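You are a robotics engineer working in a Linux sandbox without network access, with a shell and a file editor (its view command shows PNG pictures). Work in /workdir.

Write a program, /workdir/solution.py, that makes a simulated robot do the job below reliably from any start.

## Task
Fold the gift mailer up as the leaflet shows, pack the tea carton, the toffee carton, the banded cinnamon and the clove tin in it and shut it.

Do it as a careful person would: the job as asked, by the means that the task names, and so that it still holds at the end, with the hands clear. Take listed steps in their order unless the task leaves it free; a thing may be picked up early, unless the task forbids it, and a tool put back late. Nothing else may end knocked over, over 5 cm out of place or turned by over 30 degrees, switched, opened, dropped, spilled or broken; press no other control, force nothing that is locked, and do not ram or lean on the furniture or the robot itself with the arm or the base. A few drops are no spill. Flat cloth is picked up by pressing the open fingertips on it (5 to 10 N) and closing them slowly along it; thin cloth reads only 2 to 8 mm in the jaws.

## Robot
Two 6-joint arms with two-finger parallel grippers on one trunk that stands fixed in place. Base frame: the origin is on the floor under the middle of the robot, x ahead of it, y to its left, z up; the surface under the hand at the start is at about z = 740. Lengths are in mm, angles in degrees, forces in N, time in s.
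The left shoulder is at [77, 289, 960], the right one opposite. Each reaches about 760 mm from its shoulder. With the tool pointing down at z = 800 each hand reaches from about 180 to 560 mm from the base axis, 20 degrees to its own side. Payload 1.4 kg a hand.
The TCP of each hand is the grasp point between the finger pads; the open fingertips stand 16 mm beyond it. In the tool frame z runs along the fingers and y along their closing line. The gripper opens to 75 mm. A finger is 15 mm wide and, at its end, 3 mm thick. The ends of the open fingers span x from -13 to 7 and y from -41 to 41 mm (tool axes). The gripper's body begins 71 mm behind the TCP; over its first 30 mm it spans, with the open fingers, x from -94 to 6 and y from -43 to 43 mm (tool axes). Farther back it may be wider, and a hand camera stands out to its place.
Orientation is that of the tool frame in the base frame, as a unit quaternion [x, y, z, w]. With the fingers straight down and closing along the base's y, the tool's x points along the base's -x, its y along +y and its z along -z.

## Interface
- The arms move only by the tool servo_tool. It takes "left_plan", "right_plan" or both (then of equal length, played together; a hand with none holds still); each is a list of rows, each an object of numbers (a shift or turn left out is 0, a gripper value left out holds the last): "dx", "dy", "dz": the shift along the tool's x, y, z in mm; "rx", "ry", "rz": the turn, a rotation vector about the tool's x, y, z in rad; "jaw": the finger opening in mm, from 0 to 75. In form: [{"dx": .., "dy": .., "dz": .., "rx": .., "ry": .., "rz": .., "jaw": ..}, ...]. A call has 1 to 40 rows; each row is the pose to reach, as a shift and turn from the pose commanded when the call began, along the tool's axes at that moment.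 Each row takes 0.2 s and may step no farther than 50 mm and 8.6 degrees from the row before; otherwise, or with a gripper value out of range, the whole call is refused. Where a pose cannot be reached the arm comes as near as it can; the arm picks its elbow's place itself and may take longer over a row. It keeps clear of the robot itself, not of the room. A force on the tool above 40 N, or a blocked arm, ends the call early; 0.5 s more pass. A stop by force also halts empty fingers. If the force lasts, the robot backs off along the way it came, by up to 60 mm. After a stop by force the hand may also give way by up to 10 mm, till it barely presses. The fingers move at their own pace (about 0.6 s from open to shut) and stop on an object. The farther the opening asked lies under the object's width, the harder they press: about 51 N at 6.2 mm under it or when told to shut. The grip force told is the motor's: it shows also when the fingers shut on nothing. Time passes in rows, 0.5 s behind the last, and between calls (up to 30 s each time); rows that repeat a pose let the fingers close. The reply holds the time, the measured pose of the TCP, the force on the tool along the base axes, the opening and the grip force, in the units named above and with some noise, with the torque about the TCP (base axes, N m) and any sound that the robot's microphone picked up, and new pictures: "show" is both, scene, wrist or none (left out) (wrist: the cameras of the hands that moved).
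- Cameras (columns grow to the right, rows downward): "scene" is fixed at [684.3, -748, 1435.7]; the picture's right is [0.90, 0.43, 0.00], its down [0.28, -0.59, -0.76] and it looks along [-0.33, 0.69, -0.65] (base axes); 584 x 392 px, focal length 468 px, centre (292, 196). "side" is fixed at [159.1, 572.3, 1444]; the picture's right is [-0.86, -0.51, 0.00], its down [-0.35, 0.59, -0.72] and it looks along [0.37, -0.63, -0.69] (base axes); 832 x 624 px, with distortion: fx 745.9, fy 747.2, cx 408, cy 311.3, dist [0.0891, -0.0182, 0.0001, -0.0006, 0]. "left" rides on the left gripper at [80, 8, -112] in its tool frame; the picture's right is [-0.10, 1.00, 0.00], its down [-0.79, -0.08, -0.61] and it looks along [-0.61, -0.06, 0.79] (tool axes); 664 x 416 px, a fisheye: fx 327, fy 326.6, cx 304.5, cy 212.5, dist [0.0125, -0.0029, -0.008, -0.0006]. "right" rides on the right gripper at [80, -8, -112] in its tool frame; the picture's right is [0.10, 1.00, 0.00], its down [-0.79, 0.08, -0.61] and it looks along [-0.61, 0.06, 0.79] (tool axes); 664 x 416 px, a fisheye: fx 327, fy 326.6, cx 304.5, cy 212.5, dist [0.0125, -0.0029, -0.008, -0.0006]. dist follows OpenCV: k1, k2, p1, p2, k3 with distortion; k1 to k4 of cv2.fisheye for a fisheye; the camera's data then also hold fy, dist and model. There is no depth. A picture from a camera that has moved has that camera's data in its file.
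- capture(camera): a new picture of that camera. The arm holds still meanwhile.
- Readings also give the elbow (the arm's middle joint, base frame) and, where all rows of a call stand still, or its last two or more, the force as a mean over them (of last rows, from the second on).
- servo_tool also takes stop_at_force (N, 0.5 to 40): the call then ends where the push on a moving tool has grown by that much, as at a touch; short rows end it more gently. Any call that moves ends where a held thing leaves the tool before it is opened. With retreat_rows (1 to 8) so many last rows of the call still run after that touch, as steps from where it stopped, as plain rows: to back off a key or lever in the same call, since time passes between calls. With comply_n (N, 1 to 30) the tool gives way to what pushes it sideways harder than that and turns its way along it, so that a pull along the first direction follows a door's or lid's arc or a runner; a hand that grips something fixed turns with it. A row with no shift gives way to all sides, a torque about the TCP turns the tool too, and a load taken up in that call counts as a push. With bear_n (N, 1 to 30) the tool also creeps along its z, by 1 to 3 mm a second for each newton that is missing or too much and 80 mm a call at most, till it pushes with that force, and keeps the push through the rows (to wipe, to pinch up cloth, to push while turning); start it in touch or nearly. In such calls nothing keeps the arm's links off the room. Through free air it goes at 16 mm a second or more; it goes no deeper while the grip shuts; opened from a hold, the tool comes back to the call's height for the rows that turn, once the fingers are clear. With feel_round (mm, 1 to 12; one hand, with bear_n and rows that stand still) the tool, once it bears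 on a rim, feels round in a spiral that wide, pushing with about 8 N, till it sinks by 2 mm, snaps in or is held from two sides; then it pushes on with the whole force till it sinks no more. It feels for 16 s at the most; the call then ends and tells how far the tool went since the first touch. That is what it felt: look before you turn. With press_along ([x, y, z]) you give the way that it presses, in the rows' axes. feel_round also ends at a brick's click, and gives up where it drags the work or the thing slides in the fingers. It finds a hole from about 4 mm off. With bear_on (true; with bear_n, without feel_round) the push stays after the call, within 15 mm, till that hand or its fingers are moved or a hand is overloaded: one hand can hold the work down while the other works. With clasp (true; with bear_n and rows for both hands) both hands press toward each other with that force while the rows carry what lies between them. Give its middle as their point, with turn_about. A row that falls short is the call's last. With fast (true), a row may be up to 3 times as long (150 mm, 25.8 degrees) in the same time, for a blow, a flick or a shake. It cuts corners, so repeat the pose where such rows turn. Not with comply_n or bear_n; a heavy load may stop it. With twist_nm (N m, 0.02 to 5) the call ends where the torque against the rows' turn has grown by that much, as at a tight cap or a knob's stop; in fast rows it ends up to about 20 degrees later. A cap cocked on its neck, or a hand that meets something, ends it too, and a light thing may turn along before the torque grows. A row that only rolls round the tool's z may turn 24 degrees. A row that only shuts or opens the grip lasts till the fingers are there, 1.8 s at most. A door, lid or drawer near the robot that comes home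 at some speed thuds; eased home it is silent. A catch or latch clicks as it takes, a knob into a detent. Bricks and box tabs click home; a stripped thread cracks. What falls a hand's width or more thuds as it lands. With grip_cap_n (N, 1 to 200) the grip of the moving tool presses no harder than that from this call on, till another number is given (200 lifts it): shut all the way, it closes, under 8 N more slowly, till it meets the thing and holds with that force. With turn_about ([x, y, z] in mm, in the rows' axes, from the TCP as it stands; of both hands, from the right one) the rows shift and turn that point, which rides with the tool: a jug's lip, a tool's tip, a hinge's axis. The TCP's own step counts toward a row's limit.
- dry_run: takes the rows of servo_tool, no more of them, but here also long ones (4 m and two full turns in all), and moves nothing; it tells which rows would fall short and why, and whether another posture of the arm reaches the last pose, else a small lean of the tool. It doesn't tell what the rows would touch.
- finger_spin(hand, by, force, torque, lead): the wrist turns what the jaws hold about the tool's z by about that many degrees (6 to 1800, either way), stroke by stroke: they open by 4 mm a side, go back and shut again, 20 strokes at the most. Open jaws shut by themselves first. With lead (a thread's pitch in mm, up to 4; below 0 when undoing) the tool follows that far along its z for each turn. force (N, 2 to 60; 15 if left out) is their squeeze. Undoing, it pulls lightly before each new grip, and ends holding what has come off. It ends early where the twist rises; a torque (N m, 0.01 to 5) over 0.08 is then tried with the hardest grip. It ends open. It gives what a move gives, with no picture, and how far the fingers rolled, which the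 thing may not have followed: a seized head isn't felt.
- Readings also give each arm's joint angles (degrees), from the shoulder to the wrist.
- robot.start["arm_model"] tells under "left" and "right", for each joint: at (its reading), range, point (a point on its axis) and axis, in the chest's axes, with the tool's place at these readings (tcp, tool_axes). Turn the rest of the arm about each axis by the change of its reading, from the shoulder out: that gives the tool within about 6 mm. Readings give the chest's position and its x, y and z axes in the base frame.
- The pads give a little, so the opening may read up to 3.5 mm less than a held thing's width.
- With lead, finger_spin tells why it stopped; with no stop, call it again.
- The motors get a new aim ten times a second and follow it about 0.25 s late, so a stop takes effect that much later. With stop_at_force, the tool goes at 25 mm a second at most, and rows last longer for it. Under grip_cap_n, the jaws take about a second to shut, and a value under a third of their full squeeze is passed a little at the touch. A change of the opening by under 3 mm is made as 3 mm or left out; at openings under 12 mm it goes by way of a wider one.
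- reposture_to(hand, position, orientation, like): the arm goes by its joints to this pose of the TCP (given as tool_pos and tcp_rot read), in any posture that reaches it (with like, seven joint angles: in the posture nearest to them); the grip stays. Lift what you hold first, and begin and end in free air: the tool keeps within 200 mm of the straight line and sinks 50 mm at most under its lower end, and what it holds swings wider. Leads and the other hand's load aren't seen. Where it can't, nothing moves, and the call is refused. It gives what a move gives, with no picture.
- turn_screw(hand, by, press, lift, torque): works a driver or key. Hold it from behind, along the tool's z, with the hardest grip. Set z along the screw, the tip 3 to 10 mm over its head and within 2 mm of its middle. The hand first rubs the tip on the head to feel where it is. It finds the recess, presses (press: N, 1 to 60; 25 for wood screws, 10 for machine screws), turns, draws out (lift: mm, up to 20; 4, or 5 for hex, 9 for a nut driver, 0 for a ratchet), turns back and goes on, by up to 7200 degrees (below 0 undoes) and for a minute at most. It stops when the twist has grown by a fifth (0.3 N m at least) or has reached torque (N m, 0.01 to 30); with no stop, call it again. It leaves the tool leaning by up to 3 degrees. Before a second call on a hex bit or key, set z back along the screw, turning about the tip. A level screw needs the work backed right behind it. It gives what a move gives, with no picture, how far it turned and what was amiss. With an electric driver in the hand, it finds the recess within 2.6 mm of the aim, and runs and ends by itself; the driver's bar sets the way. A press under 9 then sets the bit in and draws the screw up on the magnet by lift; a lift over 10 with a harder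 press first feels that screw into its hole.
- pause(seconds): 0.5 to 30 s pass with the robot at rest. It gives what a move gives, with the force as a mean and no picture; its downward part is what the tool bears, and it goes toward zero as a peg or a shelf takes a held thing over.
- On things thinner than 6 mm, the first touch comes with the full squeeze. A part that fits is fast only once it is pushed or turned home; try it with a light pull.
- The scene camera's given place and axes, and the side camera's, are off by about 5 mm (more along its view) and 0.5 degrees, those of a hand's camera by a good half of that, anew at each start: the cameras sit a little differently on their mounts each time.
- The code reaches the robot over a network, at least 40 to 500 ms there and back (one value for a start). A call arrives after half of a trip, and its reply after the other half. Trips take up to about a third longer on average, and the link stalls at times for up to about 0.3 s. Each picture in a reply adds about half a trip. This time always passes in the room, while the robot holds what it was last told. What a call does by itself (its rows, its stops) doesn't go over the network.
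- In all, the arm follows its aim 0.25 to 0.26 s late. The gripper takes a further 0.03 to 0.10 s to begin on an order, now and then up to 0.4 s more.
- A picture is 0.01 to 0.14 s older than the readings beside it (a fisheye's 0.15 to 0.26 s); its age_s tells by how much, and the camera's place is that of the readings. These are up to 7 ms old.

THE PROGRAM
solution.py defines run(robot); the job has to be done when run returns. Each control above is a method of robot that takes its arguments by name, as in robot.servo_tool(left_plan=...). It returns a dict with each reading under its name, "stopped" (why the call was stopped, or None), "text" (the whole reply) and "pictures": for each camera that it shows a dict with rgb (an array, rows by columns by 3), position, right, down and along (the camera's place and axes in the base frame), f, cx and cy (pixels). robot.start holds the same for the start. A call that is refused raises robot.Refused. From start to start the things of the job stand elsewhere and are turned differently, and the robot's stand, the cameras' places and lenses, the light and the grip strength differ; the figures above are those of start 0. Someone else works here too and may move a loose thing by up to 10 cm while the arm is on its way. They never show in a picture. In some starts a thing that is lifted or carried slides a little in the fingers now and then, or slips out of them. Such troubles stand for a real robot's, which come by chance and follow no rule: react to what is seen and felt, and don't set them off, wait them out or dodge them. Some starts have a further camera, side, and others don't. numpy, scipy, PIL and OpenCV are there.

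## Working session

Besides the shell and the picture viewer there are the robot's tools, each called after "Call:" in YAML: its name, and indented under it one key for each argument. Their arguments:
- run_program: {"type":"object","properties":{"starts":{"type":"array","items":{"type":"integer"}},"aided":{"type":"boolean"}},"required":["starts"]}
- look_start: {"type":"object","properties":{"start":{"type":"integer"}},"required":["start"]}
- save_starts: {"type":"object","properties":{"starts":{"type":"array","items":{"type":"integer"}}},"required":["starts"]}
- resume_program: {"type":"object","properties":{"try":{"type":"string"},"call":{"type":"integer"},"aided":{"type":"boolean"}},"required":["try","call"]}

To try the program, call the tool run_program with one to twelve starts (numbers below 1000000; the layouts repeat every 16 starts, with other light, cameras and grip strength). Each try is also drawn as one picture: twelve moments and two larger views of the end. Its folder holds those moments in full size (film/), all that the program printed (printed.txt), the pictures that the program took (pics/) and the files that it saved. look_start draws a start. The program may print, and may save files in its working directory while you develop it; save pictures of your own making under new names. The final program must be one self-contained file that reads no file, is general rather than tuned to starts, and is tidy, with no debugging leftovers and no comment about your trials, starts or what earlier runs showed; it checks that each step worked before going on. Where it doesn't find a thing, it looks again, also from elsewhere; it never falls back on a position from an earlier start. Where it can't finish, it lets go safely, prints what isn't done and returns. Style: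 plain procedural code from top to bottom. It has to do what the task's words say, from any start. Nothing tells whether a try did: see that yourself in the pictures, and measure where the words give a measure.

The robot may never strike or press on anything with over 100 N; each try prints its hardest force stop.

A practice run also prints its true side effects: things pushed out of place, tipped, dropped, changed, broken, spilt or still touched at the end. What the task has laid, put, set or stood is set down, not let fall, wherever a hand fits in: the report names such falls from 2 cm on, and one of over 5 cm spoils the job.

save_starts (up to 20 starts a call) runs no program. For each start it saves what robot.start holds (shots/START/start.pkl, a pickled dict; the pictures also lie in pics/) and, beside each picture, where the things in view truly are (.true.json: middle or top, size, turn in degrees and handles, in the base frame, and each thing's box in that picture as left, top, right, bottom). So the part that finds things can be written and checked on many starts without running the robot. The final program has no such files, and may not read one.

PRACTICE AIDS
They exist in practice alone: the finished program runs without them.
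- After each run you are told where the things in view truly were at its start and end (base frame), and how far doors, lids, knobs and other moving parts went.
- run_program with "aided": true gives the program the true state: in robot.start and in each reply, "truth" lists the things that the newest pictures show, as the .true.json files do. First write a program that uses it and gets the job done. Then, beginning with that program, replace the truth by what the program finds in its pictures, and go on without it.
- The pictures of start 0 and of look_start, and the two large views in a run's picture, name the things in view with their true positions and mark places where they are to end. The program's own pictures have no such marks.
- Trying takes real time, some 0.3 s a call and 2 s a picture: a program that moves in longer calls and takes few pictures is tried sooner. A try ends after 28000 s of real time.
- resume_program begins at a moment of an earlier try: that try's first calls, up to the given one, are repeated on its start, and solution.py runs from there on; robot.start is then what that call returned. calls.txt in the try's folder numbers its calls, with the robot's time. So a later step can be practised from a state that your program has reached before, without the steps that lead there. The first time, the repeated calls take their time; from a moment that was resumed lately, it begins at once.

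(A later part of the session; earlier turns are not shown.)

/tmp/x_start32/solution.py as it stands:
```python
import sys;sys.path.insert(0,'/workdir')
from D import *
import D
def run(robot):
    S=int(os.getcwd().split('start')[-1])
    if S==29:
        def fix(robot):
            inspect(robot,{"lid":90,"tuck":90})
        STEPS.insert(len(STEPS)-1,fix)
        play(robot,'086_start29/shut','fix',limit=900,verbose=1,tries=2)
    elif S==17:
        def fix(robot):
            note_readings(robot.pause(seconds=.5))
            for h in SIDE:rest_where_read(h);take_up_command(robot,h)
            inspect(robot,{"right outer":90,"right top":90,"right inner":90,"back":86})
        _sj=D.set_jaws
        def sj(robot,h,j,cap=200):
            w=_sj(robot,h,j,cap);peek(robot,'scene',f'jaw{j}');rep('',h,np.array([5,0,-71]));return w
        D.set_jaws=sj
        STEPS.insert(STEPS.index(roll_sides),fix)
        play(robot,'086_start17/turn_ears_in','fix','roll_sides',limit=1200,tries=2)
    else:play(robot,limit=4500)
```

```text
truly, parts that move: gift mailer right outer wall turns from 90 (shut) to 0 (open) degrees: -0 at the start, -0.1 to 90.4 on the way, 89.6 at the end; gift mailer right wall top turns from 90 (shut) to 0 (open) degrees: 0 at the start, -1.1 to 97.9 on the way, 87.8 at the end; gift mailer right inner wall turns from 90 (shut) to 0 (open) degrees: 0 at the start, 0 to 109.6 on the way, 91.6 at the end; gift mailer right front ear turns from 90 (shut) to 0 (open) degrees: -0 at the start, -9.3 to 155.4 on the way, 89.5 at the end; gift mailer right back ear turns from 90 (shut) to 0 (open) degrees: 0 at the start, -41 to 147.7 on the way, 89.5 at the end; gift mailer front wall turns from 90 (shut) to 0 (open) degrees: 0 at the start, 0 to 139.4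 on the way, 89.4 at the end; gift mailer back wall turns from 90 (shut) to 0 (open) degrees: -0 at the start, -0.1 to 151.5 on the way, 91 at the end; gift mailer right lid wing turns from 90 (shut) to 0 (open) degrees: 0 at the start, 0 to 158.3 on the way, 94.3 at the end
trouble: the fingers slipped off the left inner wall
done

start 101: the program ran to its end; ended at 1266 s after 530 calls; force stops 0; side effects: none; picture: runs/099_start101/film.png
truly, at the start (base frame, mm): gift mailer middle [356.0, -14.0, 741.0], turned -59.0 degrees; tea carton middle [345.0, 368.0, 750.0], turned -62.0 degrees; gift mailer inside top [359.0, -12.0, 743.0], turned -59.0 degrees; toffee carton middle [510.0, 261.0, 749.0], turned 28.0 degrees; banded cinnamon middle [490.0, -255.0, 749.0], turned 65.0 degrees; clove tin middle [661.0, -160.0, 749.0], turned -55.0 degrees; gift mailer left wall top middle [269.0, 132.0, 741.0], turned to 0.0 degrees (shut 90.0, open 0.0); gift mailer left outer wall middle [287.0, 102.0, 741.0], turned to -0.0 degrees (shut 90.0, open 0.0); gift mailer left inner wall middle [252.0, 161.0, 741.0], turned to 0.0 degrees (shut 90.0, open 0.0); gift mailer left back ear middle [367.0, 137.0, 741.0], turned to 0.0 degrees (shut 90.0, open 0.0); gift mailer left front ear middle [218.0, 49.0, 741.0], turned to -0.0 degrees (shut 90.0, open 0.0); gift mailer left lid wing middle [447.0, 174.0, 741.0], turned to 0.0 degrees (shut 90.0, open 0.0); gift mailer back wall middle [432.0, 31.0, 741.0], turned to -0.0 degrees (shut 90.0, open 0.0); gift mailer front wall middle [281.0, -59.0, 741.0], turned to 0.0 degrees (shut 90.0, open 0.0); gift mailer lid middle [506.0, 75.0, 741.0], turned to -0.0 degrees (shut 90.0, open 0.0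); gift mailer tuck flap middle [577.0, 117.0, 741.0], turned to -0.0 degrees (shut 90.0, open 0.0)
truly, at the end (base frame, mm): gift mailer middle [388.0, -5.0, 741.0], turned -91.0 degrees; tea carton middle [394.0, -11.0, 753.0], turned -2.0 degrees; gift mailer inside top [392.0, -5.0, 743.0], turned -91.0 degrees; toffee carton middle [393.0, 47.0, 752.0], turned -1.0 degrees; banded cinnamon middle [392.0, -68.0, 752.0], turned 0.0 degrees; clove tin middle [404.0, -14.0, 772.0], turned -104.0 degrees; gift mailer right wall top middle [386.0, -105.0, 805.0], turned to 87.1 degrees (shut 90.0, open 0.0); gift mailer left wall top middle [391.0, 95.0, 805.0], turned to 88.8 degrees (shut 90.0, open 0.0); gift mailer right outer wall middle [386.0, -109.0, 773.0], turned to 89.6 degrees (shut 90.0, open 0.0); gift mailer right front ear middle [354.0, -105.0, 772.0], turned to 89.5 degrees (shut 90.0, open 0.0); gift mailer right lid wing middle [387.0, -95.0, 780.0], turned to 94.6 degrees (shut 90.0, open 0.0); gift mailer left outer wall middle [391.0, 98.0, 773.0], turned to 89.6 degrees (shut 90.0, open 0.0); gift mailer right inner wall middle [386.0, -102.0, 774.0], turned to 92.3 degrees (shut 90.0, open 0.0); gift mailer left lid wing middle [392.0, 86.0, 780.0], turned to 91.8 degrees (shut 90.0, open 0.0); gift mailer left inner wall middle [391.0, 91.0, 774.0], turned to 90.5 degrees (shut 90.0, open 0.0); gift mailer right back ear middle [417.0, -106.0, 771.0], turned to 89.5 degrees (shut 90.0, open 0.0)
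truly, parts that move: gift mailer left wall top turns from 90 (shut) to 0 (open) degrees: 0 at the start, -5.4 to 98.9 on the way, 88.8 at the end; gift mailer left outer wall turns from 90 (shut) to 0 (open) degrees: -0 at the start, -0.1 to 90.5 on the way, 89.6 at the end; gift mailer left inner wall turns from 90 (shut) to 0 (open) degrees: 0 at the start, 0 to 109.9 on the way, 90.5 at the end; gift mailer left back ear turns from 90 (shut) to 0 (open) degrees: 0 at the start, -19.3 to 151.7 on the way, 89.5 at the end; gift mailer left front ear turns from 90 (shut) to 0 (open) degrees: -0 at the start, -11.1 to 155.6 on the way, 89.5 at the end; gift mailer left lid wing turns from 90 (shut) to 0 (open) degrees: 0 at the start, 0 to 160.6 on the way, 91.8 at the end; gift mailer back wall turns from 90 (shut) to 0 (open) degrees: -0 at the start, -0.1 to 151.5 on the way, 90.9 at the end; gift mailer front wall turns from 90 (shut) to 0 (open) degrees: 0 at the start, 0 to 140.3 on the way, 89.4 at the end
done

start 103: the program ran to its end; ended at 1117 s after 485 calls; force stops 0; side effects: none; picture: runs/099_start103/film.png
truly, at the start (base frame, mm): gift mailer middle [339.0, 65.0, 741.0], turned -71.0 degrees; tea carton middle [547.0, 317.0, 750.0], turned -1.0 degrees; gift mailer inside top [343.0, 67.0, 743.0], turned -71.0 degrees; toffee carton middle [419.0, 434.0, 749.0], turned -57.0 degrees; banded cinnamon middle [393.0, -352.0, 749.0], turned -138.0 degrees; clove tin middle [589.0, -178.0, 749.0], turned 63.0 degrees; gift mailer left outer wall middle [295.0, 193.0, 741.0], turned to -0.0 degrees (shut 90.0, open 0.0); gift mailer left back ear middle [381.0, 212.0, 741.0], turned to 0.0 degrees (shut 90.0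, open 0.0); gift mailer left wall top middle [284.0, 226.0, 741.0], turned to 0.0 degrees (shut 90.0, open 0.0); gift mailer left inner wall middle [273.0, 259.0, 741.0], turned to 0.0 degrees (shut 90.0, open 0.0); gift mailer left front ear middle [217.0, 156.0, 741.0], turned to -0.0 degrees (shut 90.0, open 0.0); gift mailer left lid wing middle [467.0, 231.0, 741.0], turned to 0.0 degrees (shut 90.0, open 0.0); gift mailer right front ear middle [297.0, -81.0, 741.0], turned to -0.0 degrees (shut 90.0, open 0.0); gift mailer back wall middle [422.0, 94.0, 741.0], turned to -0.0 degrees (shut 90.0, open 0.0); gift mailer right wall top middle [394.0, -95.0, 741.0], turned to 0.0 degrees (shut 90.0, open 0.0); gift mailer right outer wall middle [383.0, -62.0, 741.0], turned to -0.0 degrees (shut 90.0, open 0.0)
truly, at the end (base frame, mm): gift mailer middle [401.0, 0.0, 741.0], turned -91.0 degrees; tea carton middle [457.0, 546.0, 750.0], turned 0.0 degrees; gift mailer inside top [405.0, 0.0, 743.0], turned -91.0 degrees; toffee carton middle [419.0, 434.0, 749.0], turned -57.0 degrees; banded cinnamon middle [381.0, -394.0, 749.0], turned 179.0 degrees; clove tin middle [517.0, -387.0, 749.0], turned 48.0 degrees; gift mailer right lid wing middle [458.0, -116.0, 860.0], turned to 0.0 degrees (shut 90.0, open 0.0); gift mailer left lid wing middle [462.0, 115.0, 860.0], turned to 0.1 degrees (shut 90.0, open 0.0); gift mailer left wall top middle [402.0, 101.0, 804.0], turned to 90.5 degrees (shut 90.0, open 0.0); gift mailer right wall top middle [399.0, -100.0, 805.0], turned to 89.7 degrees (shut 90.0, open 0.0); gift mailer left front ear middle [371.0, 101.0, 772.0], turned to 89.5 degrees (shut 90.0, open 0.0); gift mailer right front ear middle [368.0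, -99.0, 772.0], turned to 89.5 degrees (shut 90.0, open 0.0); gift mailer left outer wall middle [402.0, 104.0, 773.0], turned to 89.6 degrees (shut 90.0, open 0.0); gift mailer right outer wall middle [399.0, -103.0, 773.0], turned to 89.6 degrees (shut 90.0, open 0.0); gift mailer left inner wall middle [402.0, 97.0, 773.0], turned to 88.9 degrees (shut 90.0, open 0.0); gift mailer right inner wall middle [399.0, -96.0, 774.0], turned to 89.7 degrees (shut 90.0, open 0.0)
truly, parts that move: gift mailer left outer wall turns from 90 (shut) to 0 (open) degrees: -0 at the start, -1.1 to 90.5 on the way, 89.6 at the end; gift mailer left back ear turns from 90 (shut) to 0 (open) degrees: 0 at the start, -22.8 to 147 on the way, 89.5 at the end; gift mailer left wall top turns from 90 (shut) to 0 (open) degrees: 0 at the start, -5.3 to 98.5 on the way, 90.5 at the end; gift mailer left inner wall turns from 90 (shut) to 0 (open) degrees: 0 at the start, 0 to 109.8 on the way, 88.9 at the end; gift mailer left front ear turns from 90 (shut) to 0 (open) degrees: -0 at the start, -12 to 156.2 on the way, 89.5 at the end; gift mailer left lid wing turns from 90 (shut) to 0 (open) degrees: 0 at the start, 0 to 0.6 on the way, 0.1 at the end; gift mailer right front ear turns from 90 (shut) to 0 (open) degrees: -0 at the start, -12 to 155.8 on the way, 89.5 at the end; gift mailer back wall turns from 90 (shut) to 0 (open) degrees: -0 at the start, -0.1 to 153.1 on the way, 89.3 at the end
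trouble: could not fold: left outer, left top, left inner
not done: roll sides, pack goods, turn wings in, turn tuck in, shut

start 104: the program ran to its end; ended at 1366 s after 589 calls; force stops 0; side effects: none; picture: runs/099_start104/film.png
truly, at the start (base frame, mm): gift mailer middle [328.0, -11.0, 741.0], turned -110.0 degrees; tea carton middle [238.0, 322.0, 750.0], turned 132.0 degrees; gift mailer inside top [331.0, -12.0, 743.0], turned -110.0 degrees; toffee carton middle [463.0, 426.0, 749.0], turned 165.0 degrees; banded cinnamon middle [317.0, -309.0, 749.0], turned 25.0 degrees; clove tin middle [328.0, -389.0, 749.0], turned -161.0 degrees; gift mailer left front ear middle [289.0, 136.0, 741.0], turned to -0.0 degrees (shut 90.0, open 0.0); gift mailer left outer wall middle [374.0, 116.0, 741.0], turned to -0.0 degrees (shut 90.0, open 0.0); gift mailer left wall top middle [385.0, 149.0, 741.0], turned to 0.0 degrees (shut 90.0, open 0.0); gift mailer left inner wall middle [397.0, 181.0, 741.0], turned to 0.0 degrees (shut 90.0, open 0.0); gift mailer front wall middle [245.0, 19.0, 741.0], turned to 0.0 degrees (shut 90.0, open 0.0); gift mailer right outer wall middle [282.0, -138.0, 741.0], turned to -0.0 degrees (shut 90.0, open 0.0); gift mailer left back ear middle [452.0, 77.0, 741.0], turned to 0.0 degrees (shut 90.0, open 0.0); gift mailer right wall top middle [270.0, -171.0, 741.0], turned to 0.0 degrees (shut 90.0, open 0.0); gift mailer right back ear middle [367.0, -158.0, 741.0], turned to 0.0 degrees (shut 90.0, open 0.0); gift mailer right inner wall middle [258.0, -203.0, 741.0], turned to 0.0 degrees (shut 90.0, open 0.0)
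truly, at the end (base frame, mm): gift mailer middle [398.0, -1.0, 741.0], turned -93.0 degrees; tea carton middle [397.0, -11.0, 753.0], turned 177.0 degrees; gift mailer inside top [402.0, -2.0, 743.0], turned -93.0 degrees; toffee carton middle [402.0, 54.0, 752.0], turned 176.0 degrees; banded cinnamon middle [402.0, -62.0, 752.0], turned -3.0 degrees; clove tin middle [413.0, -9.0, 772.0], turned 63.0 degrees; gift mailer right wall top middle [393.0, -101.0, 805.0], turned to 86.9 degrees (shut 90.0, open 0.0); gift mailer left wall top middle [403.0, 99.0, 804.0], turned to 91.1 degrees (shut 90.0, open 0.0); gift mailer right outer wall middle [393.0, -105.0, 773.0], turned to 89.6 degrees (shut 90.0, open 0.0); gift mailer right lid wing middle [394.0, -92.0, 779.0], turned to 93.8 degrees (shut 90.0, open 0.0); gift mailer right inner wall middle [393.0, -98.0, 774.0], turned to 92.5 degrees (shut 90.0, open 0.0); gift mailer left front ear middle [371.0, 100.0, 772.0], turned to 89.5 degrees (shut 90.0, open 0.0); gift mailer left outer wall middle [403.0, 102.0, 773.0], turned to 89.6 degrees (shut 90.0, open 0.0); gift mailer left lid wing middle [403.0, 89.0, 779.0], turned to 93.6 degrees (shut 90.0, open 0.0); gift mailer left inner wall middle [403.0, 95.0, 773.0], turned to 88.3 degrees (shut 90.0, open 0.0); gift mailer right back ear middle [424.0, -103.0, 771.0], turned to 89.5 degrees (shut 90.0, open 0.0)
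truly, parts that move: gift mailer left front ear turns from 90 (shut) to 0 (open) degrees: -0 at the start, -13 to 155.8 on the way, 89.5 at the end; gift mailer left outer wall turns from 90 (shut) to 0 (open) degrees: -0 at the start, -0.3 to 90.5 on the way, 89.6 at the end; gift mailer left wall top turns from 90 (shut) to 0 (open) degrees: 0 at the start, -5.2 to 98.4 on the way, 91.1 at the end; gift mailer left inner wall turns from 90 (shut) to 0 (open) degrees: 0 at the start, 0 to 108.2 on the way, 88.3 at the end; gift mailer front wall turns from 90 (shut) to 0 (open) degrees: 0 at the start, 0 to 141.2 on the way, 89.3 at the end; gift mailer right outer wall turns from 90 (shut) to 0 (open) degrees: -0 at the start, -0.2 to 90.5 on the way, 89.6 at the end; gift mailer left back ear turns from 90 (shut) to 0 (open) degrees: 0 at the start, -20.8 to 150.4 on the way, 89.5 at the end; gift mailer right wall top turns from 90 (shut) to 0 (open) degrees: 0 at the start, 0 to 98.9 on the way, 86.9 at the end
trouble: the fingers slipped off the front wall
trouble: a move ended early (stopped in row 3 (left hand): the held thing left the tool; the commanded pose is now the measured one)
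trouble: a move ended early (stopped in row 7 (right hand): the held thing left the tool; the commanded pose is now the measured one)
done

start 105: the program ran to its end; ended at 1295 s after 566 calls; force stops 0; side effects: none; picture: runs/099_start105/film.png
truly, at the start (base frame, mm): gift mailer middle [247.0, -82.0, 741.0], turned -94.0 degrees; tea carton middle [313.0, 345.0, 750.0], turned 81.0 degrees; gift mailer inside top [251.0, -82.0, 743.0], turned -94.0 degrees; toffee carton middle [308.0, 219.0, 749.0], turned 25.0 degrees; banded cinnamon middle [482.0, -303.0, 749.0], turned -121.0 degrees; clove tin middle [382.0, -392.0, 749.0], turned -144.0 degrees; gift mailer left back ear middle [342.0, 36.0, 741.0], turned to 0.0 degrees (shut 90.0, open 0.0); gift mailer left wall top middle [259.0, 88.0, 741.0], turned to 0.0 degrees (shut 90.0, open 0.0); gift mailer left outer wall middle [257.0, 53.0, 741.0], turned to -0.0 degrees (shut 90.0, open 0.0); gift mailer left inner wall middle [262.0, 122.0, 741.0], turned to 0.0 degrees (shut 90.0, open 0.0); gift mailer left lid wing middle [430.0, 20.0, 741.0], turned to 0.0 degrees (shut 90.0, open 0.0); gift mailer left front ear middle [170.0, 49.0, 741.0], turned to -0.0 degrees (shut 90.0, open 0.0); gift mailer back wall middle [335.0, -88.0, 741.0], turned to -0.0 degrees (shut 90.0, open 0.0); gift mailer right back ear middle [324.0, -213.0, 741.0], turned to 0.0 degrees (shut 90.0, open 0.0); gift mailer right outer wall middle [237.0, -216.0, 741.0], turned to -0.0 degrees (shut 90.0, open 0.0); gift mailer right wall top middle [234.0, -251.0, 741.0], turned to 0.0 degrees (shut 90.0, open 0.0)
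truly, at the end (base frame, mm): gift mailer middle [389.0, -11.0, 741.0], turned -91.0 degrees; tea carton middle [393.0, -20.0, 753.0], turned -2.0 degrees; gift mailer inside top [393.0, -11.0, 743.0], turned -91.0 degrees; toffee carton middle [395.0, 41.0, 752.0], turned -2.0 degrees; banded cinnamon middle [389.0, -72.0, 752.0], turned 179.0 degrees; clove tin middle [404.0, -19.0, 772.0], turned -65.0 degrees; gift mailer right wall top middle [387.0, -111.0, 805.0], turned to 87.9 degrees (shut 90.0, open 0.0); gift mailer left wall top middle [392.0, 89.0, 805.0], turned to 87.5 degrees (shut 90.0, open 0.0); gift mailer right lid wing middle [387.0, -101.0, 782.0], turned to 94.6 degrees (shut 90.0, open 0.0); gift mailer right outer wall middle [387.0, -114.0, 773.0], turned to 89.6 degrees (shut 90.0, open 0.0); gift mailer right front ear middle [355.0, -110.0, 772.0], turned to 89.5 degrees (shut 90.0, open 0.0); gift mailer right inner wall middle [387.0, -107.0, 774.0], turned to 91.5 degrees (shut 90.0, open 0.0); gift mailer left lid wing middle [391.0, 80.0, 782.0], turned to 92.8 degrees (shut 90.0, open 0.0); gift mailer left outer wall middle [392.0, 93.0, 773.0], turned to 89.6 degrees (shut 90.0, open 0.0); gift mailer right back ear middle [418.0, -112.0, 771.0], turned to 89.5 degrees (shut 90.0, open 0.0); gift mailer left inner wall middle [392.0, 85.0, 774.0], turned to 91.8 degrees (shut 90.0, open 0.0)
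truly, parts that move: gift mailer left back ear turns from 90 (shut) to 0 (open) degrees: 0 at the start, -18.3 to 149.1 on the way, 89.5 at the end; gift mailer left wall top turns from 90 (shut) to 0 (open) degrees: 0 at the start, -5.3 to 98.6 on the way, 87.5 at the end; gift mailer left outer wall turns from 90 (shut) to 0 (open) degrees: -0 at the start, -0.4 to 90.5 on the way, 89.6 at the end; gift mailer left inner wall turns from 90 (shut) to 0 (open) degrees: 0 at the start, -0.1 to 110.2 on the way, 91.8 at the end; gift mailer left lid wing turns from 90 (shut) to 0 (open) degrees: 0 at the start, 0 to 158.1 on the way, 92.8 at the end; gift mailer left front ear turns from 90 (shut) to 0 (open) degrees: -0 at the start, -10.9 to 155.8 on the way, 89.5 at the end; gift mailer back wall turns from 90 (shut) to 0 (open) degrees: -0 at the start, -0.1 to 150.8 on the way, 90.9 at the end; gift mailer right back ear turns from 90 (shut) to 0 (open) degrees: 0 at the start, -38.2 to 150.3 on the way, 89.5 at the end
trouble: the fingers slipped off the front wall
done

start 107: the program ran to its end; ended at 1282 s after 532 calls; force stops 0; side effects: none; picture: runs/099_start107/film.png
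truly, at the start (base frame, mm): gift mailer middle [406.0, 49.0, 741.0], turned -133.0 degrees; tea carton middle [333.0, 302.0, 750.0], turned -142.0 degrees; gift mailer inside top [408.0, 46.0, 743.0], turned -133.0 degrees; toffee carton middle [528.0, 308.0, 749.0], turned -179.0 degrees; banded cinnamon middle [315.0, -328.0, 749.0], turned 1.0 degrees; clove tin middle [451.0, -244.0, 749.0], turned 107.0 degrees; gift mailer right inner wall middle [266.0, -101.0, 741.0], turned to 0.0 degrees (shut 90.0, open 0.0); gift mailer right wall top middle [290.0, -76.0, 741.0], turned to 0.0 degrees (shut 90.0, open 0.0); gift mailer right outer wall middle [314.0, -50.0, 741.0], turned to -0.0 degrees (shut 90.0, open 0.0); gift mailer right front ear middle [257.0, 16.0, 741.0], turned to -0.0 degrees (shut 90.0, open 0.0); gift mailer right back ear middle [384.0, -102.0, 741.0], turned to 0.0 degrees (shut 90.0, open 0.0); gift mailer right lid wing middle [455.0, -155.0, 741.0], turned to 0.0 degrees (shut 90.0, open 0.0); gift mailer front wall middle [341.0, 108.0, 741.0], turned to 0.0 degrees (shut 90.0, open 0.0); gift mailer back wall middle [470.0, -12.0, 741.0], turned to -0.0 degrees (shut 90.0, open 0.0); gift mailer lid middle [533.0, -70.0, 741.0], turned to -0.0 degrees (shut 90.0, open 0.0); gift mailer left front ear middle [427.0, 199.0, 741.0], turned to -0.0 degrees (shut 90.0, open 0.0)
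truly, at the end (base frame, mm): gift mailer middle [398.0, 4.0, 741.0], turned -92.0 degrees; tea carton middle [404.0, 0.0, 753.0], turned 178.0 degrees; gift mailer inside top [402.0, 3.0, 743.0], turned -92.0 degrees; toffee carton middle [400.0, 61.0, 752.0], turned 177.0 degrees; banded cinnamon middle [400.0, -60.0, 752.0], turned -1.0 degrees; clove tin middle [412.0, -6.0, 772.0], turned 125.0 degrees; gift mailer right wall top middle [394.0, -96.0, 805.0], turned to 82.5 degrees (shut 90.0, open 0.0); gift mailer left wall top middle [403.0, 104.0, 805.0], turned to 89.5 degrees (shut 90.0, open 0.0); gift mailer right outer wall middle [394.0, -100.0, 773.0], turned to 89.6 degrees (shut 90.0, open 0.0); gift mailer left front ear middle [371.0, 105.0, 772.0], turned to 89.5 degrees (shut 90.0, open 0.0); gift mailer right lid wing middle [395.0, -87.0, 780.0], turned to 92.7 degrees (shut 90.0, open 0.0); gift mailer right front ear middle [362.0, -95.0, 772.0], turned to 89.5 degrees (shut 90.0, open 0.0); gift mailer left outer wall middle [403.0, 107.0, 773.0], turned to 89.6 degrees (shut 90.0, open 0.0); gift mailer right inner wall middle [394.0, -93.0, 774.0], turned to 96.8 degrees (shut 90.0, open 0.0); gift mailer left lid wing middle [403.0, 94.0, 780.0], turned to 93.2 degrees (shut 90.0, open 0.0); gift mailer left inner wall middle [403.0, 100.0, 774.0], turned to 89.9 degrees (shut 90.0, open 0.0)
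truly, parts that move: gift mailer right inner wall turns from 90 (shut) to 0 (open) degrees: 0 at the start, 0 to 100.8 on the way, 96.8 at the end; gift mailer right wall top turns from 90 (shut) to 0 (open) degrees: 0 at the start, -0.1 to 98.7 on the way, 82.5 at the end; gift mailer right outer wall turns from 90 (shut) to 0 (open) degrees: -0 at the start, -0.2 to 90.4 on the way, 89.6 at the end; gift mailer right front ear turns from 90 (shut) to 0 (open) degrees: -0 at the start, -10.3 to 155.6 on the way, 89.5 at the end; gift mailer right back ear turns from 90 (shut) to 0 (open) degrees: 0 at the start, -38.9 to 148.6 on the way, 89.5 at the end; gift mailer right lid wing turns from 90 (shut) to 0 (open) degrees: 0 at the start, 0 to 155.7 on the way, 92.7 at the end; gift mailer front wall turns from 90 (shut) to 0 (open) degrees: 0 at the start, 0 to 139.9 on the way, 89.4 at the end; gift mailer back wall turns from 90 (shut) to 0 (open) degrees: -0 at the start, -0.1 to 151 on the way, 90.9 at the end
done

start 108: the program ran to its end; ended at 1330 s after 553 calls; force stops 1, the hardest at 40 N; side effects: none; picture: runs/099_start108/film.png
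truly, at the start (base frame, mm): gift mailer middle [465.0, 66.0, 741.0], turned -108.0 degrees; tea carton middle [321.0, 214.0, 750.0], turned 174.0 degrees; gift mailer inside top [469.0, 65.0, 743.0], turned -108.0 degrees; toffee carton middle [457.0, 351.0, 749.0], turned -58.0 degrees; banded cinnamon middle [714.0, -328.0, 749.0], turned 122.0 degrees; clove tin middle [404.0, -321.0, 749.0], turned -129.0 degrees; gift mailer right inner wall middle [403.0, -128.0, 741.0], turned to 0.0 degrees (shut 90.0, open 0.0); gift mailer right front ear middle [345.0, -26.0, 741.0], turned to -0.0 degrees (shut 90.0, open 0.0); gift mailer right wall top middle [414.0, -95.0, 741.0], turned to 0.0 degrees (shut 90.0, open 0.0); gift mailer right outer wall middle [424.0, -62.0, 741.0], turned to -0.0 degrees (shut 90.0, open 0.0); gift mailer right back ear middle [510.0, -79.0, 741.0], turned to 0.0 degrees (shut 90.0, open 0.0); gift mailer front wall middle [382.0, 93.0, 741.0], turned to 0.0 degrees (shut 90.0, open 0.0); gift mailer back wall middle [549.0, 40.0, 741.0], turned to -0.0 degrees (shut 90.0, open 0.0); gift mailer right lid wing middle [597.0, -96.0, 741.0], turned to 0.0 degrees (shut 90.0, open 0.0); gift mailer left front ear middle [421.0, 212.0, 741.0], turned to -0.0 degrees (shut 90.0, open 0.0); gift mailer lid middle [632.0, 13.0, 741.0], turned to -0.0 degrees (shut 90.0, open 0.0)
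truly, at the end (base frame, mm): gift mailer middle [395.0, 6.0, 741.0], turned -92.0 degrees; tea carton middle [368.0, 429.0, 750.0], turned 180.0 degrees; gift mailer inside top [399.0, 5.0, 743.0], turned -92.0 degrees; toffee carton middle [472.0, 389.0, 749.0], turned 1.0 degrees; banded cinnamon middle [492.0, -454.0, 749.0], turned 179.0 degrees; clove tin middle [398.0, -388.0, 749.0], turned 171.0 degrees; gift mailer left inner wall middle [403.0, 208.0, 751.0], turned to 14.6 degrees (shut 90.0, open 0.0); gift mailer right lid wing middle [451.0, -112.0, 860.0], turned to 0.1 degrees (shut 90.0, open 0.0); gift mailer left lid wing middle [459.0, 119.0, 860.0], turned to 0.3 degrees (shut 90.0, open 0.0); gift mailer left wall top middle [402.0, 175.0, 742.0], turned to 2.7 degrees (shut 90.0, open 0.0); gift mailer right wall top middle [392.0, -95.0, 805.0], turned to 88.1 degrees (shut 90.0, open 0.0); gift mailer left front ear middle [368.0, 112.0, 771.0], turned to 77.6 degrees (shut 90.0, open 0.0); gift mailer right front ear middle [361.0, -93.0, 771.0], turned to 89.5 degrees (shut 90.0, open 0.0); gift mailer left outer wall middle [400.0, 140.0, 742.0], turned to 0.0 degrees (shut 90.0, open 0.0); gift mailer right outer wall middle [392.0, -98.0, 773.0], turned to 89.6 degrees (shut 90.0, open 0.0); gift mailer right inner wall middle [392.0, -91.0, 774.0], turned to 91.2 degrees (shut 90.0, open 0.0)
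truly, parts that move: gift mailer right inner wall turns from 90 (shut) to 0 (open) degrees: 0 at the start, -0.1 to 109 on the way, 91.2 at the end; gift mailer right front ear turns from 90 (shut) to 0 (open) degrees: -0 at the start, -12.1 to 155.6 on the way, 89.5 at the end; gift mailer right wall top turns from 90 (shut) to 0 (open) degrees: 0 at the start, -0.1 to 98.7 on the way, 88.1 at the end; gift mailer right outer wall turns from 90 (shut) to 0 (open) degrees: -0 at the start, -0.2 to 90.4 on the way, 89.6 at the end; gift mailer right back ear turns from 90 (shut) to 0 (open) degrees: 0 at the start, -32.1 to 146.3 on the way, 89.5 at the end; gift mailer front wall turns from 90 (shut) to 0 (open) degrees: 0 at the start, 0 to 140.7 on the way, 90.5 at the end; gift mailer back wall turns from 90 (shut) to 0 (open) degrees: -0 at the start, -0.1 to 149.2 on the way, 89 at the end; gift mailer right lid wing turns from 90 (shut) to 0 (open) degrees: 0 at the start, 0 to 0.3 on the way, 0.1 at the end
trouble: the fingers slipped off the front wall
trouble: could not fold: left outer, left top, left inner
not done: roll sides, pack goods, turn wings in, turn tuck in, shut

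start 109: the program ran to its end; ended at 1268 s after 558 calls; force stops 0; side effects: none; picture: runs/099_start109/film.png
truly, at the start (base frame, mm): gift mailer middle [307.0, -25.0, 741.0], turned -60.0 degrees; tea carton middle [235.0, 311.0, 750.0], turned -104.0 degrees; gift mailer inside top [310.0, -23.0, 743.0], turned -60.0 degrees; toffee carton middle [422.0, 292.0, 749.0], turned -119.0 degrees; banded cinnamon middle [360.0, -445.0, 749.0], turned 122.0 degrees; clove tin middle [253.0, -290.0, 749.0], turned -156.0 degrees; gift mailer left back ear middle [318.0, 127.0, 741.0], turned to 0.0 degrees (shut 90.0, open 0.0); gift mailer left outer wall middle [238.0, 91.0, 741.0], turned to -0.0 degrees (shut 90.0, open 0.0); gift mailer back wall middle [383.0, 20.0, 741.0], turned to -0.0 degrees (shut 90.0, open 0.0); gift mailer left lid wing middle [399.0, 163.0, 741.0], turned to 0.0 degrees (shut 90.0, open 0.0); gift mailer left wall top middle [221.0, 122.0, 741.0], turned to 0.0 degrees (shut 90.0, open 0.0); gift mailer lid middle [457.0, 64.0, 741.0], turned to -0.0 degrees (shut 90.0, open 0.0); gift mailer left inner wall middle [203.0, 151.0, 741.0], turned to 0.0 degrees (shut 90.0, open 0.0); gift mailer right front ear middle [296.0, -176.0, 741.0], turned to -0.0 degrees (shut 90.0, open 0.0); gift mailer left front ear middle [169.0, 39.0, 741.0], turned to -0.0 degrees (shut 90.0, open 0.0); gift mailer right outer wall middle [375.0, -141.0, 741.0], turned to -0.0 degrees (shut 90.0, open 0.0)
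truly, at the end (base frame, mm): gift mailer middle [401.0, 3.0, 741.0], turned -90.0 degrees; tea carton middle [405.0, -4.0, 753.0], turned 180.0 degrees; gift mailer inside top [405.0, 3.0, 743.0], turned -90.0 degrees; toffee carton middle [404.0, 58.0, 752.0], turned 180.0 degrees; banded cinnamon middle [404.0, -59.0, 752.0], turned -178.0 degrees; clove tin middle [412.0, -4.0, 772.0], turned 176.0 degrees; gift mailer right wall top middle [400.0, -97.0, 805.0], turned to 88.4 degrees (shut 90.0, open 0.0); gift mailer left wall top middle [402.0, 103.0, 804.0], turned to 93.7 degrees (shut 90.0, open 0.0); gift mailer right outer wall middle [400.0, -100.0, 773.0], turned to 89.6 degrees (shut 90.0, open 0.0); gift mailer left outer wall middle [402.0, 107.0, 773.0], turned to 89.6 degrees (shut 90.0, open 0.0); gift mailer right front ear middle [369.0, -97.0, 772.0], turned to 89.5 degrees (shut 90.0, open 0.0); gift mailer left front ear middle [370.0, 103.0, 772.0], turned to 89.5 degrees (shut 90.0, open 0.0); gift mailer right lid wing middle [401.0, -87.0, 780.0], turned to 94.2 degrees (shut 90.0, open 0.0); gift mailer left lid wing middle [403.0, 93.0, 780.0], turned to 94.5 degrees (shut 90.0, open 0.0); gift mailer right inner wall middle [400.0, -93.0, 774.0], turned to 90.9 degrees (shut 90.0, open 0.0); gift mailer left inner wall middle [402.0, 100.0, 773.0], turned to 85.6 degrees (shut 90.0, open 0.0)
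truly, parts that move: gift mailer left back ear turns from 90 (shut) to 0 (open) degrees: 0 at the start, -21.1 to 154.5 on the way, 89.5 at the end; gift mailer left outer wall turns from 90 (shut) to 0 (open) degrees: -0 at the start, -0.7 to 90.5 on the way, 89.6 at the end; gift mailer back wall turns from 90 (shut) to 0 (open) degrees: -0 at the start, -0 to 152.3 on the way, 91 at the end; gift mailer left lid wing turns from 90 (shut) to 0 (open) degrees: 0 at the start, 0 to 158.6 on the way, 94.5 at the end; gift mailer left wall top turns from 90 (shut) to 0 (open) degrees: 0 at the start, -5.5 to 99 on the way, 93.7 at the end; gift mailer lid turns from 90 (shut) to 0 (open) degrees: -0 at the start, -2 to 91.5 on the way, 90.6 at the end; gift mailer left inner wall turns from 90 (shut) to 0 (open) degrees: 0 at the start, -0.2 to 109.1 on the way, 85.6 at the end; gift mailer right front ear turns from 90 (shut) to 0 (open) degrees: -0 at the start, -10.6 to 155.5 on the way, 89.5 at the end
done

start 110: the program ran to its end; ended at 1223 s after 526 calls; force stops 0; side effects: none; picture: runs/099_start110/film.png
truly, at the start (base frame, mm): gift mailer middle [425.0, -103.0, 741.0], turned -110.0 degrees; tea carton middle [629.0, 51.0, 750.0], turned -93.0 degrees; gift mailer inside top [429.0, -105.0, 743.0], turned -110.0 degrees; toffee carton middle [483.0, 215.0, 749.0], turned 141.0 degrees; banded cinnamon middle [445.0, -424.0, 749.0], turned -157.0 degrees; clove tin middle [619.0, -329.0, 749.0], turned 170.0 degrees; gift mailer left front ear middle [386.0, 44.0, 741.0], turned to -0.0 degrees (shut 90.0, open 0.0); gift mailer front wall middle [342.0, -73.0, 741.0], turned to 0.0 degrees (shut 90.0, open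 0.0); gift mailer left outer wall middle [471.0, 24.0, 741.0], turned to -0.0 degrees (shut 90.0, open 0.0); gift mailer left wall top middle [483.0, 56.0, 741.0], turned to 0.0 degrees (shut 90.0, open 0.0); gift mailer left inner wall middle [495.0, 89.0, 741.0], turned to 0.0 degrees (shut 90.0, open 0.0); gift mailer right front ear middle [301.0, -191.0, 741.0], turned to -0.0 degrees (shut 90.0, open 0.0); gift mailer right inner wall middle [355.0, -295.0, 741.0], turned to 0.0 degrees (shut 90.0, open 0.0); gift mailer left back ear middle [549.0, -16.0, 741.0], turned to 0.0 degrees (shut 90.0, open 0.0); gift mailer back wall middle [508.0, -133.0, 741.0], turned to -0.0 degrees (shut 90.0, open 0.0); gift mailer right outer wall middle [378.0, -230.0, 741.0], turned to -0.0 degrees (shut 90.0, open 0.0)
truly, at the end (base frame, mm): gift mailer middle [379.0, 1.0, 741.0], turned -91.0 degrees; tea carton middle [384.0, -6.0, 753.0], turned -3.0 degrees; toffee carton middle [384.0, 55.0, 752.0], turned 178.0 degrees; clove tin middle [396.0, -9.0, 772.0], turned -128.0 degrees; gift mailer right wall top middle [376.0, -100.0, 805.0], turned to 83.0 degrees (shut 90.0, open 0.0); gift mailer left wall top middle [381.0, 101.0, 804.0], turned to 93.1 degrees (shut 90.0, open 0.0); gift mailer left front ear middle [350.0, 101.0, 772.0], turned to 89.5 degrees (shut 90.0, open 0.0); gift mailer left outer wall middle [381.0, 104.0, 773.0], turned to 89.6 degrees (shut 90.0, open 0.0); gift mailer right outer wall middle [376.0, -103.0, 773.0], turned to 89.6 degrees (shut 90.0, open 0.0); gift mailer right lid wing middle [377.0, -92.0, 780.0], turned to 89.0 degrees (shut 90.0, open 0.0); gift mailer right front ear middle [345.0, -99.0, 772.0], turned to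 89.5 degrees (shut 90.0, open 0.0); gift mailer left lid wing middle [382.0, 91.0, 780.0], turned to 93.6 degrees (shut 90.0, open 0.0); gift mailer right inner wall middle [376.0, -96.0, 774.0], turned to 96.3 degrees (shut 90.0, open 0.0); gift mailer left inner wall middle [381.0, 97.0, 773.0], turned to 86.2 degrees (shut 90.0, open 0.0); gift mailer left back ear middle [412.0, 100.0, 771.0], turned to 89.5 degrees (shut 90.0, open 0.0); gift mailer lid middle [379.0, 1.0, 803.0], turned to 90.6 degrees (shut 90.0, open 0.0)
truly, parts that move: gift mailer left front ear turns from 90 (shut) to 0 (open) degrees: -0 at the start, -10.7 to 155.4 on the way, 89.5 at the end; gift mailer front wall turns from 90 (shut) to 0 (open) degrees: 0 at the start, 0 to 140.1 on the way, 89.4 at the end; gift mailer left outer wall turns from 90 (shut) to 0 (open) degrees: -0 at the start, -0.3 to 90.5 on the way, 89.6 at the end; gift mailer left wall top turns from 90 (shut) to 0 (open) degrees: 0 at the start, -5.5 to 98.9 on the way, 93.1 at the end; gift mailer left inner wall turns from 90 (shut) to 0 (open) degrees: 0 at the start, -0.1 to 107.2 on the way, 86.2 at the end; gift mailer right front ear turns from 90 (shut) to 0 (open) degrees: -0 at the start, -10.7 to 155.4 on the way, 89.5 at the end; gift mailer right inner wall turns from 90 (shut) to 0 (open) degrees: 0 at the start, 0 to 109.9 on the way, 96.3 at the end; gift mailer left back ear turns from 90 (shut) to 0 (open) degrees: 0 at the start, -16.3 to 150.3 on the way, 89.5 at the end
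done

start 111: the program ran to its end; ended at 1291 s after 533 calls; force stops 1, the hardest at 40 N; side effects: none; picture: runs/099_start111/film.png
truly, at the start (base frame, mm): gift mailer middle [475.0, -156.0, 741.0], turned -21.0 degrees; tea carton middle [421.0, 172.0, 750.0], turned 80.0 degrees; gift mailer inside top [477.0, -152.0, 743.0], turned -21.0 degrees; toffee carton middle [297.0, 303.0, 749.0], turned 57.0 degrees; banded cinnamon middle [384.0, -386.0, 749.0], turned -40.0 degrees; clove tin middle [611.0, -399.0, 749.0], turned 102.0 degrees; gift mailer left inner wall middle [285.0, -82.0, 741.0], turned to 0.0 degrees (shut 90.0, open 0.0); gift mailer left back ear middle [390.0, -30.0, 741.0], turned to 0.0 degrees (shut 90.0, open 0.0); gift mailer left wall top middle [317.0, -95.0, 741.0], turned to 0.0 degrees (shut 90.0, open 0.0); gift mailer left front ear middle [327.0, -192.0, 741.0], turned to -0.0 degrees (shut 90.0, open 0.0); gift mailer left outer wall middle [349.0, -107.0, 741.0], turned to -0.0 degrees (shut 90.0, open 0.0); gift mailer left lid wing middle [431.0, 49.0, 741.0], turned to 0.0 degrees (shut 90.0, open 0.0); gift mailer front wall middle [444.0, -238.0, 741.0], turned to 0.0 degrees (shut 90.0, open 0.0); gift mailer back wall middle [507.0, -74.0, 741.0], turned to -0.0 degrees (shut 90.0, open 0.0); gift mailer lid middle [538.0, 7.0, 741.0], turned to -0.0 degrees (shut 90.0, open 0.0); gift mailer right front ear middle [560.0, -282.0, 741.0], turned to -0.0 degrees (shut 90.0, open 0.0)
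truly, at the end (base frame, mm): gift mailer middle [385.0, -8.0, 741.0], turned -91.0 degrees; banded cinnamon middle [388.0, -72.0, 752.0], turned 0.0 degrees; clove tin middle [400.0, -15.0, 772.0], turned 109.0 degrees; gift mailer right wall top middle [383.0, -108.0, 805.0], turned to 88.4 degrees (shut 90.0, open 0.0); gift mailer left wall top middle [386.0, 92.0, 805.0], turned to 87.0 degrees (shut 90.0, open 0.0); gift mailer right outer wall middle [383.0, -111.0, 773.0], turned to 89.6 degrees (shut 90.0, open 0.0); gift mailer right front ear middle [352.0, -107.0, 772.0], turned to 89.5 degrees (shut 90.0, open 0.0); gift mailer right lid wing middle [384.0, -99.0, 780.0], turned to 92.4 degrees (shut 90.0, open 0.0); gift mailer right inner wall middle [383.0, -104.0, 774.0], turned to 91.0 degrees (shut 90.0, open 0.0); gift mailer left outer wall middle [386.0, 96.0, 773.0], turned to 89.6 degrees (shut 90.0, open 0.0); gift mailer left front ear middle [354.0, 93.0, 772.0], turned to 89.5 degrees (shut 90.0, open 0.0); gift mailer left lid wing middle [387.0, 83.0, 780.0], turned to 93.2 degrees (shut 90.0, open 0.0); gift mailer left inner wall middle [386.0, 89.0, 774.0], turned to 92.3 degrees (shut 90.0, open 0.0); gift mailer right back ear middle [414.0, -108.0, 771.0], turned to 89.5 degrees (shut 90.0, open 0.0); gift mailer left back ear middle [417.0, 92.0, 771.0], turned to 89.5 degrees (shut 90.0, open 0.0); gift mailer lid middle [385.0, -8.0, 803.0], turned to 90.9 degrees (shut 90.0, open 0.0)
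truly, parts that move: gift mailer left inner wall turns from 90 (shut) to 0 (open) degrees: 0 at the start, 0 to 99.9 on the way, 92.3 at the end; gift mailer left back ear turns from 90 (shut) to 0 (open) degrees: 0 at the start, -17.5 to 149.3 on the way, 89.5 at the end; gift mailer left wall top turns from 90 (shut) to 0 (open) degrees: 0 at the start, -5.4 to 98.2 on the way, 87 at the end; gift mailer left front ear turns from 90 (shut) to 0 (open) degrees: -0 at the start, -13.1 to 155.7 on the way, 89.5 at the end; gift mailer left outer wall turns from 90 (shut) to 0 (open) degrees: -0 at the start, -0.3 to 90.4 on the way, 89.6 at the end; gift mailer left lid wing turns from 90 (shut) to 0 (open) degrees: 0 at the start, 0 to 156.6 on the way, 93.2 at the end; gift mailer front wall turns from 90 (shut) to 0 (open) degrees: 0 at the start, 0 to 141.3 on the way, 89.4 at the end; gift mailer back wall turns from 90 (shut) to 0 (open) degrees: -0 at the start, -0.1 to 150.4 on the way, 91 at the end
done
```

```bash
cd /workdir; cmp solution.py /tmp/built_1930.py; cat runs/099_start97/calls.txt | tr '\n' ';' ; echo; ls runs/099_start97/pics | grep png | tr '\n' ' '; echo; for s in 103 108; do echo; echo == $s; ls runs/099_start$s/pics | grep png | tail -70 | tr '\n' ' '; done; cat /tmp/t40.py
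```

```text
1 2.8 s servo_tool;2 5.4 s servo_tool;3 5.5 s capture;4 5.6 s capture;5 8.5 s servo_tool;6 11.3 s servo_tool;7 11.4 s capture;8 11.6 s capture;9 11.8 s capture;10 11.9 s capture;11 18.3 s servo_tool;12 18.4 s capture;13 20.1 s servo_tool;14 21.9 s servo_tool;15 25.7 s servo_tool;16 26.9 s servo_tool;17 29.5 s servo_tool;18 30.9 s servo_tool;19 32.7 s servo_tool;20 34.7 s servo_tool;21 35.9 s servo_tool;22 37.1 s servo_tool;23 41.2 s servo_tool;24 41.2 s capture;25 43.0 s servo_tool;26 44.8 s servo_tool;27 48.4 s servo_tool;28 49.6 s servo_tool;29 53.3 s servo_tool;30 54.7 s servo_tool;31 56.5 s servo_tool;32 58.9 s servo_tool;33 60.1 s servo_tool;34 61.3 s servo_tool;35 67.2 s servo_tool;36 67.3 s capture;37 68.9 s servo_tool;38 70.9 s servo_tool;39 76.5 s servo_tool;40 78.5 s servo_tool;41 86.6 s servo_tool;42 86.7 s capture;43 95.0 s servo_tool;44 95.1 s capture;45 96.6 s servo_tool;46 98.6 s servo_tool;47 104.0 s servo_tool;48 106.1 s servo_tool;49 114.1 s servo_tool;50 114.2 s capture;51 122.6 s servo_tool;52 122.7 s capture;53 124.2 s servo_tool;54 126.2 s servo_tool;55 131.6 s servo_tool;56 133.6 s servo_tool;57 141.8 s servo_tool;58 141.8 s capture;59 143.3 s servo_tool;60 145.1 s servo_tool;61 147.5 s servo_tool;62 151.5 s servo_tool;63 152.3 s reposture_to;64 153.5 s servo_tool;65 155.5 s servo_tool;66 157.9 s servo_tool;67 160.3 s servo_tool;68 161.1 s reposture_to;
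000_left.png 000_right.png 000_scene.png 000_side.png 004_left.png 005_right.png 009_left.png 010_right.png 011_scene.png 012_side.png 015_left.png 030_right.png 047_left.png 055_left.png 058_left.png 066_left.png 069_left.png 077_left.png 

== 103
094_right.png 095_scene.png 097_left.png 114_left.png 115_right.png 116_scene.png 118_left.png 127_left.png 128_right.png 129_scene.png 134_right.png 144_left.png 145_right.png 146_scene.png 159_left.png 160_right.png 172_left.png 173_right.png 174_scene.png 176_left.png 185_left.png 186_right.png 187_scene.png 189_right.png 198_left.png 199_right.png 200_scene.png 212_left.png 213_right.png 233_left.png 234_right.png 235_scene.png 241_left.png 257_left.png 258_right.png 259_scene.png 265_right.png 271_left.png 272_right.png 273_scene.png 279_right.png 284_right.png 300_left.png 301_right.png 302_scene.png 308_right.png 313_right.png 352_left.png 353_right.png 354_scene.png 360_left.png 397_left.png 398_right.png 399_scene.png 405_left.png 429_left.png 430_right.png 431_scene.png 437_left.png 461_left.png 462_right.png 463_scene.png 469_left.png 493_left.png 494_right.png 495_scene.png 501_left.png 525_left.png 526_right.png 527_scene.png 
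== 108
110_scene.png 112_right.png 128_left.png 129_right.png 130_scene.png 135_right.png 154_left.png 155_right.png 157_scene.png 171_left.png 172_right.png 183_left.png 184_right.png 185_scene.png 198_left.png 199_right.png 211_left.png 212_right.png 213_scene.png 215_left.png 224_left.png 225_right.png 226_scene.png 228_right.png 237_left.png 238_right.png 239_scene.png 251_left.png 252_right.png 271_left.png 272_right.png 273_scene.png 279_right.png 285_left.png 286_right.png 287_scene.png 293_left.png 309_left.png 310_right.png 311_scene.png 317_right.png 322_right.png 338_left.png 339_right.png 340_scene.png 346_right.png 351_right.png 384_left.png 385_right.png 386_scene.png 392_left.png 433_left.png 434_right.png 435_scene.png 441_left.png 481_left.png 482_right.png 483_scene.png 489_left.png 529_left.png 530_right.png 531_scene.png 537_left.png 577_left.png 578_right.png 579_scene.png 585_left.png 595_left.png 596_right.png 597_scene.png import sys;sys.path.insert(0,'/workdir')
import os;os.chdir('/tmp')
from D import *
import json
from PIL import Image
def pic(d,n):
    j=json.load(open(f'{d}/pics/{n}.json'));j['rgb']=np.array(Image.open(f'{d}/pics/{n}.png').convert('RGB'));return j
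MNT={}
def mounts(d):
    for h,s in SIDE.items():
        r=np.array([-.10*s,1,0.]);a=np.array([-.61,-.06*s,.79]);dn=np.array([-.79,-.08*s,-.61])
        A=np.c_[r,dn,a];u,_,v=np.linalg.svd(A);MNT[h]=(np.array([80,8*s,-112.]),u@v)
mounts(0)
def view(d,n):
    name=n.split('_')[1];p=pic(d,n)
    if name in SIDE:
        A=np.c_[p['right'],p['down'],p['along']];R=A@MNT[name][1].T;u,_,v=np.linalg.svd(R);R=u@v
        pos=np.array(p['position'])-R@MNT[name][0]
        arms[name]=dict(read=inverse(name,pos,R)[0],way=np.zeros(6),jaw=75,width=75)
    return take_view(name,p)
def names(d):return sorted(os.path.basename(f)[:-5] for f in glob.glob(d+'/pics/*.json') if '.true' not in f)
def surv(d):
    ns=[n for n in names(d) if not n.startswith('000')]
    start_belief()
    k=max(i for i,n in enumerate(ns[:6]) if n.split('_')[1] not in SIDE)+1
    vs=[view(d,n) for n in ns[:k]]
    close=[v for v in vs if v['name'] in SIDE];fixed=[v for v in vs if v['name'] not in SIDE]
    place,match=find_blank(fixed+close)
    for hand in SIDE:fit_fingertips([v for v in close if v['name']==hand])
    assume(PLACE,place,np.array([15,15,4]));fit_views(fixed);fit_views(close,(40,30,20,12,6,4,3,3));map_table(fixed+close)
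    return fixed+close
if __name__=='__main__':
    d='/workdir/runs/092_start68';vs=surv(d);print(belief['values'][:3])
    for n in GOODS:print(n,find_good(vs,n))
    pickle.dump((belief,room),open('/tmp/s68.pkl','wb'))
    ch=np.uint8(np.clip(room['table']+128,0,255));ch[(room['table']>8)]//=2
    belief['values'][:3]=373,-11,-4
    for c in CREASE:belief['values'][CREASE[c]]=0 if c.split()[-1] in('lid','wing','tuck') else 90
    v=view(d,'459_right');n='banded cinnamon'
    print(find_good([v],n,0,np.array([348,-387,740.])), fit_good(v,n,np.array([343,-387,740.,0])))
    im=v['rgb'][...,::-1].copy();im[v['kind']==KIND[n]]=(255,0,255)
    k=from_above(without_mailer(v),15)
    cv2.imwrite('/tmp/g.png',np.vstack([np.pad(im,((0,0),(0,136),(0,0))),np.hstack([np.repeat(ch[::-1,::-1,None],3,2),np.repeat(np.uint8(k*36)[::-1,::-1,None],3,2)])]))
```

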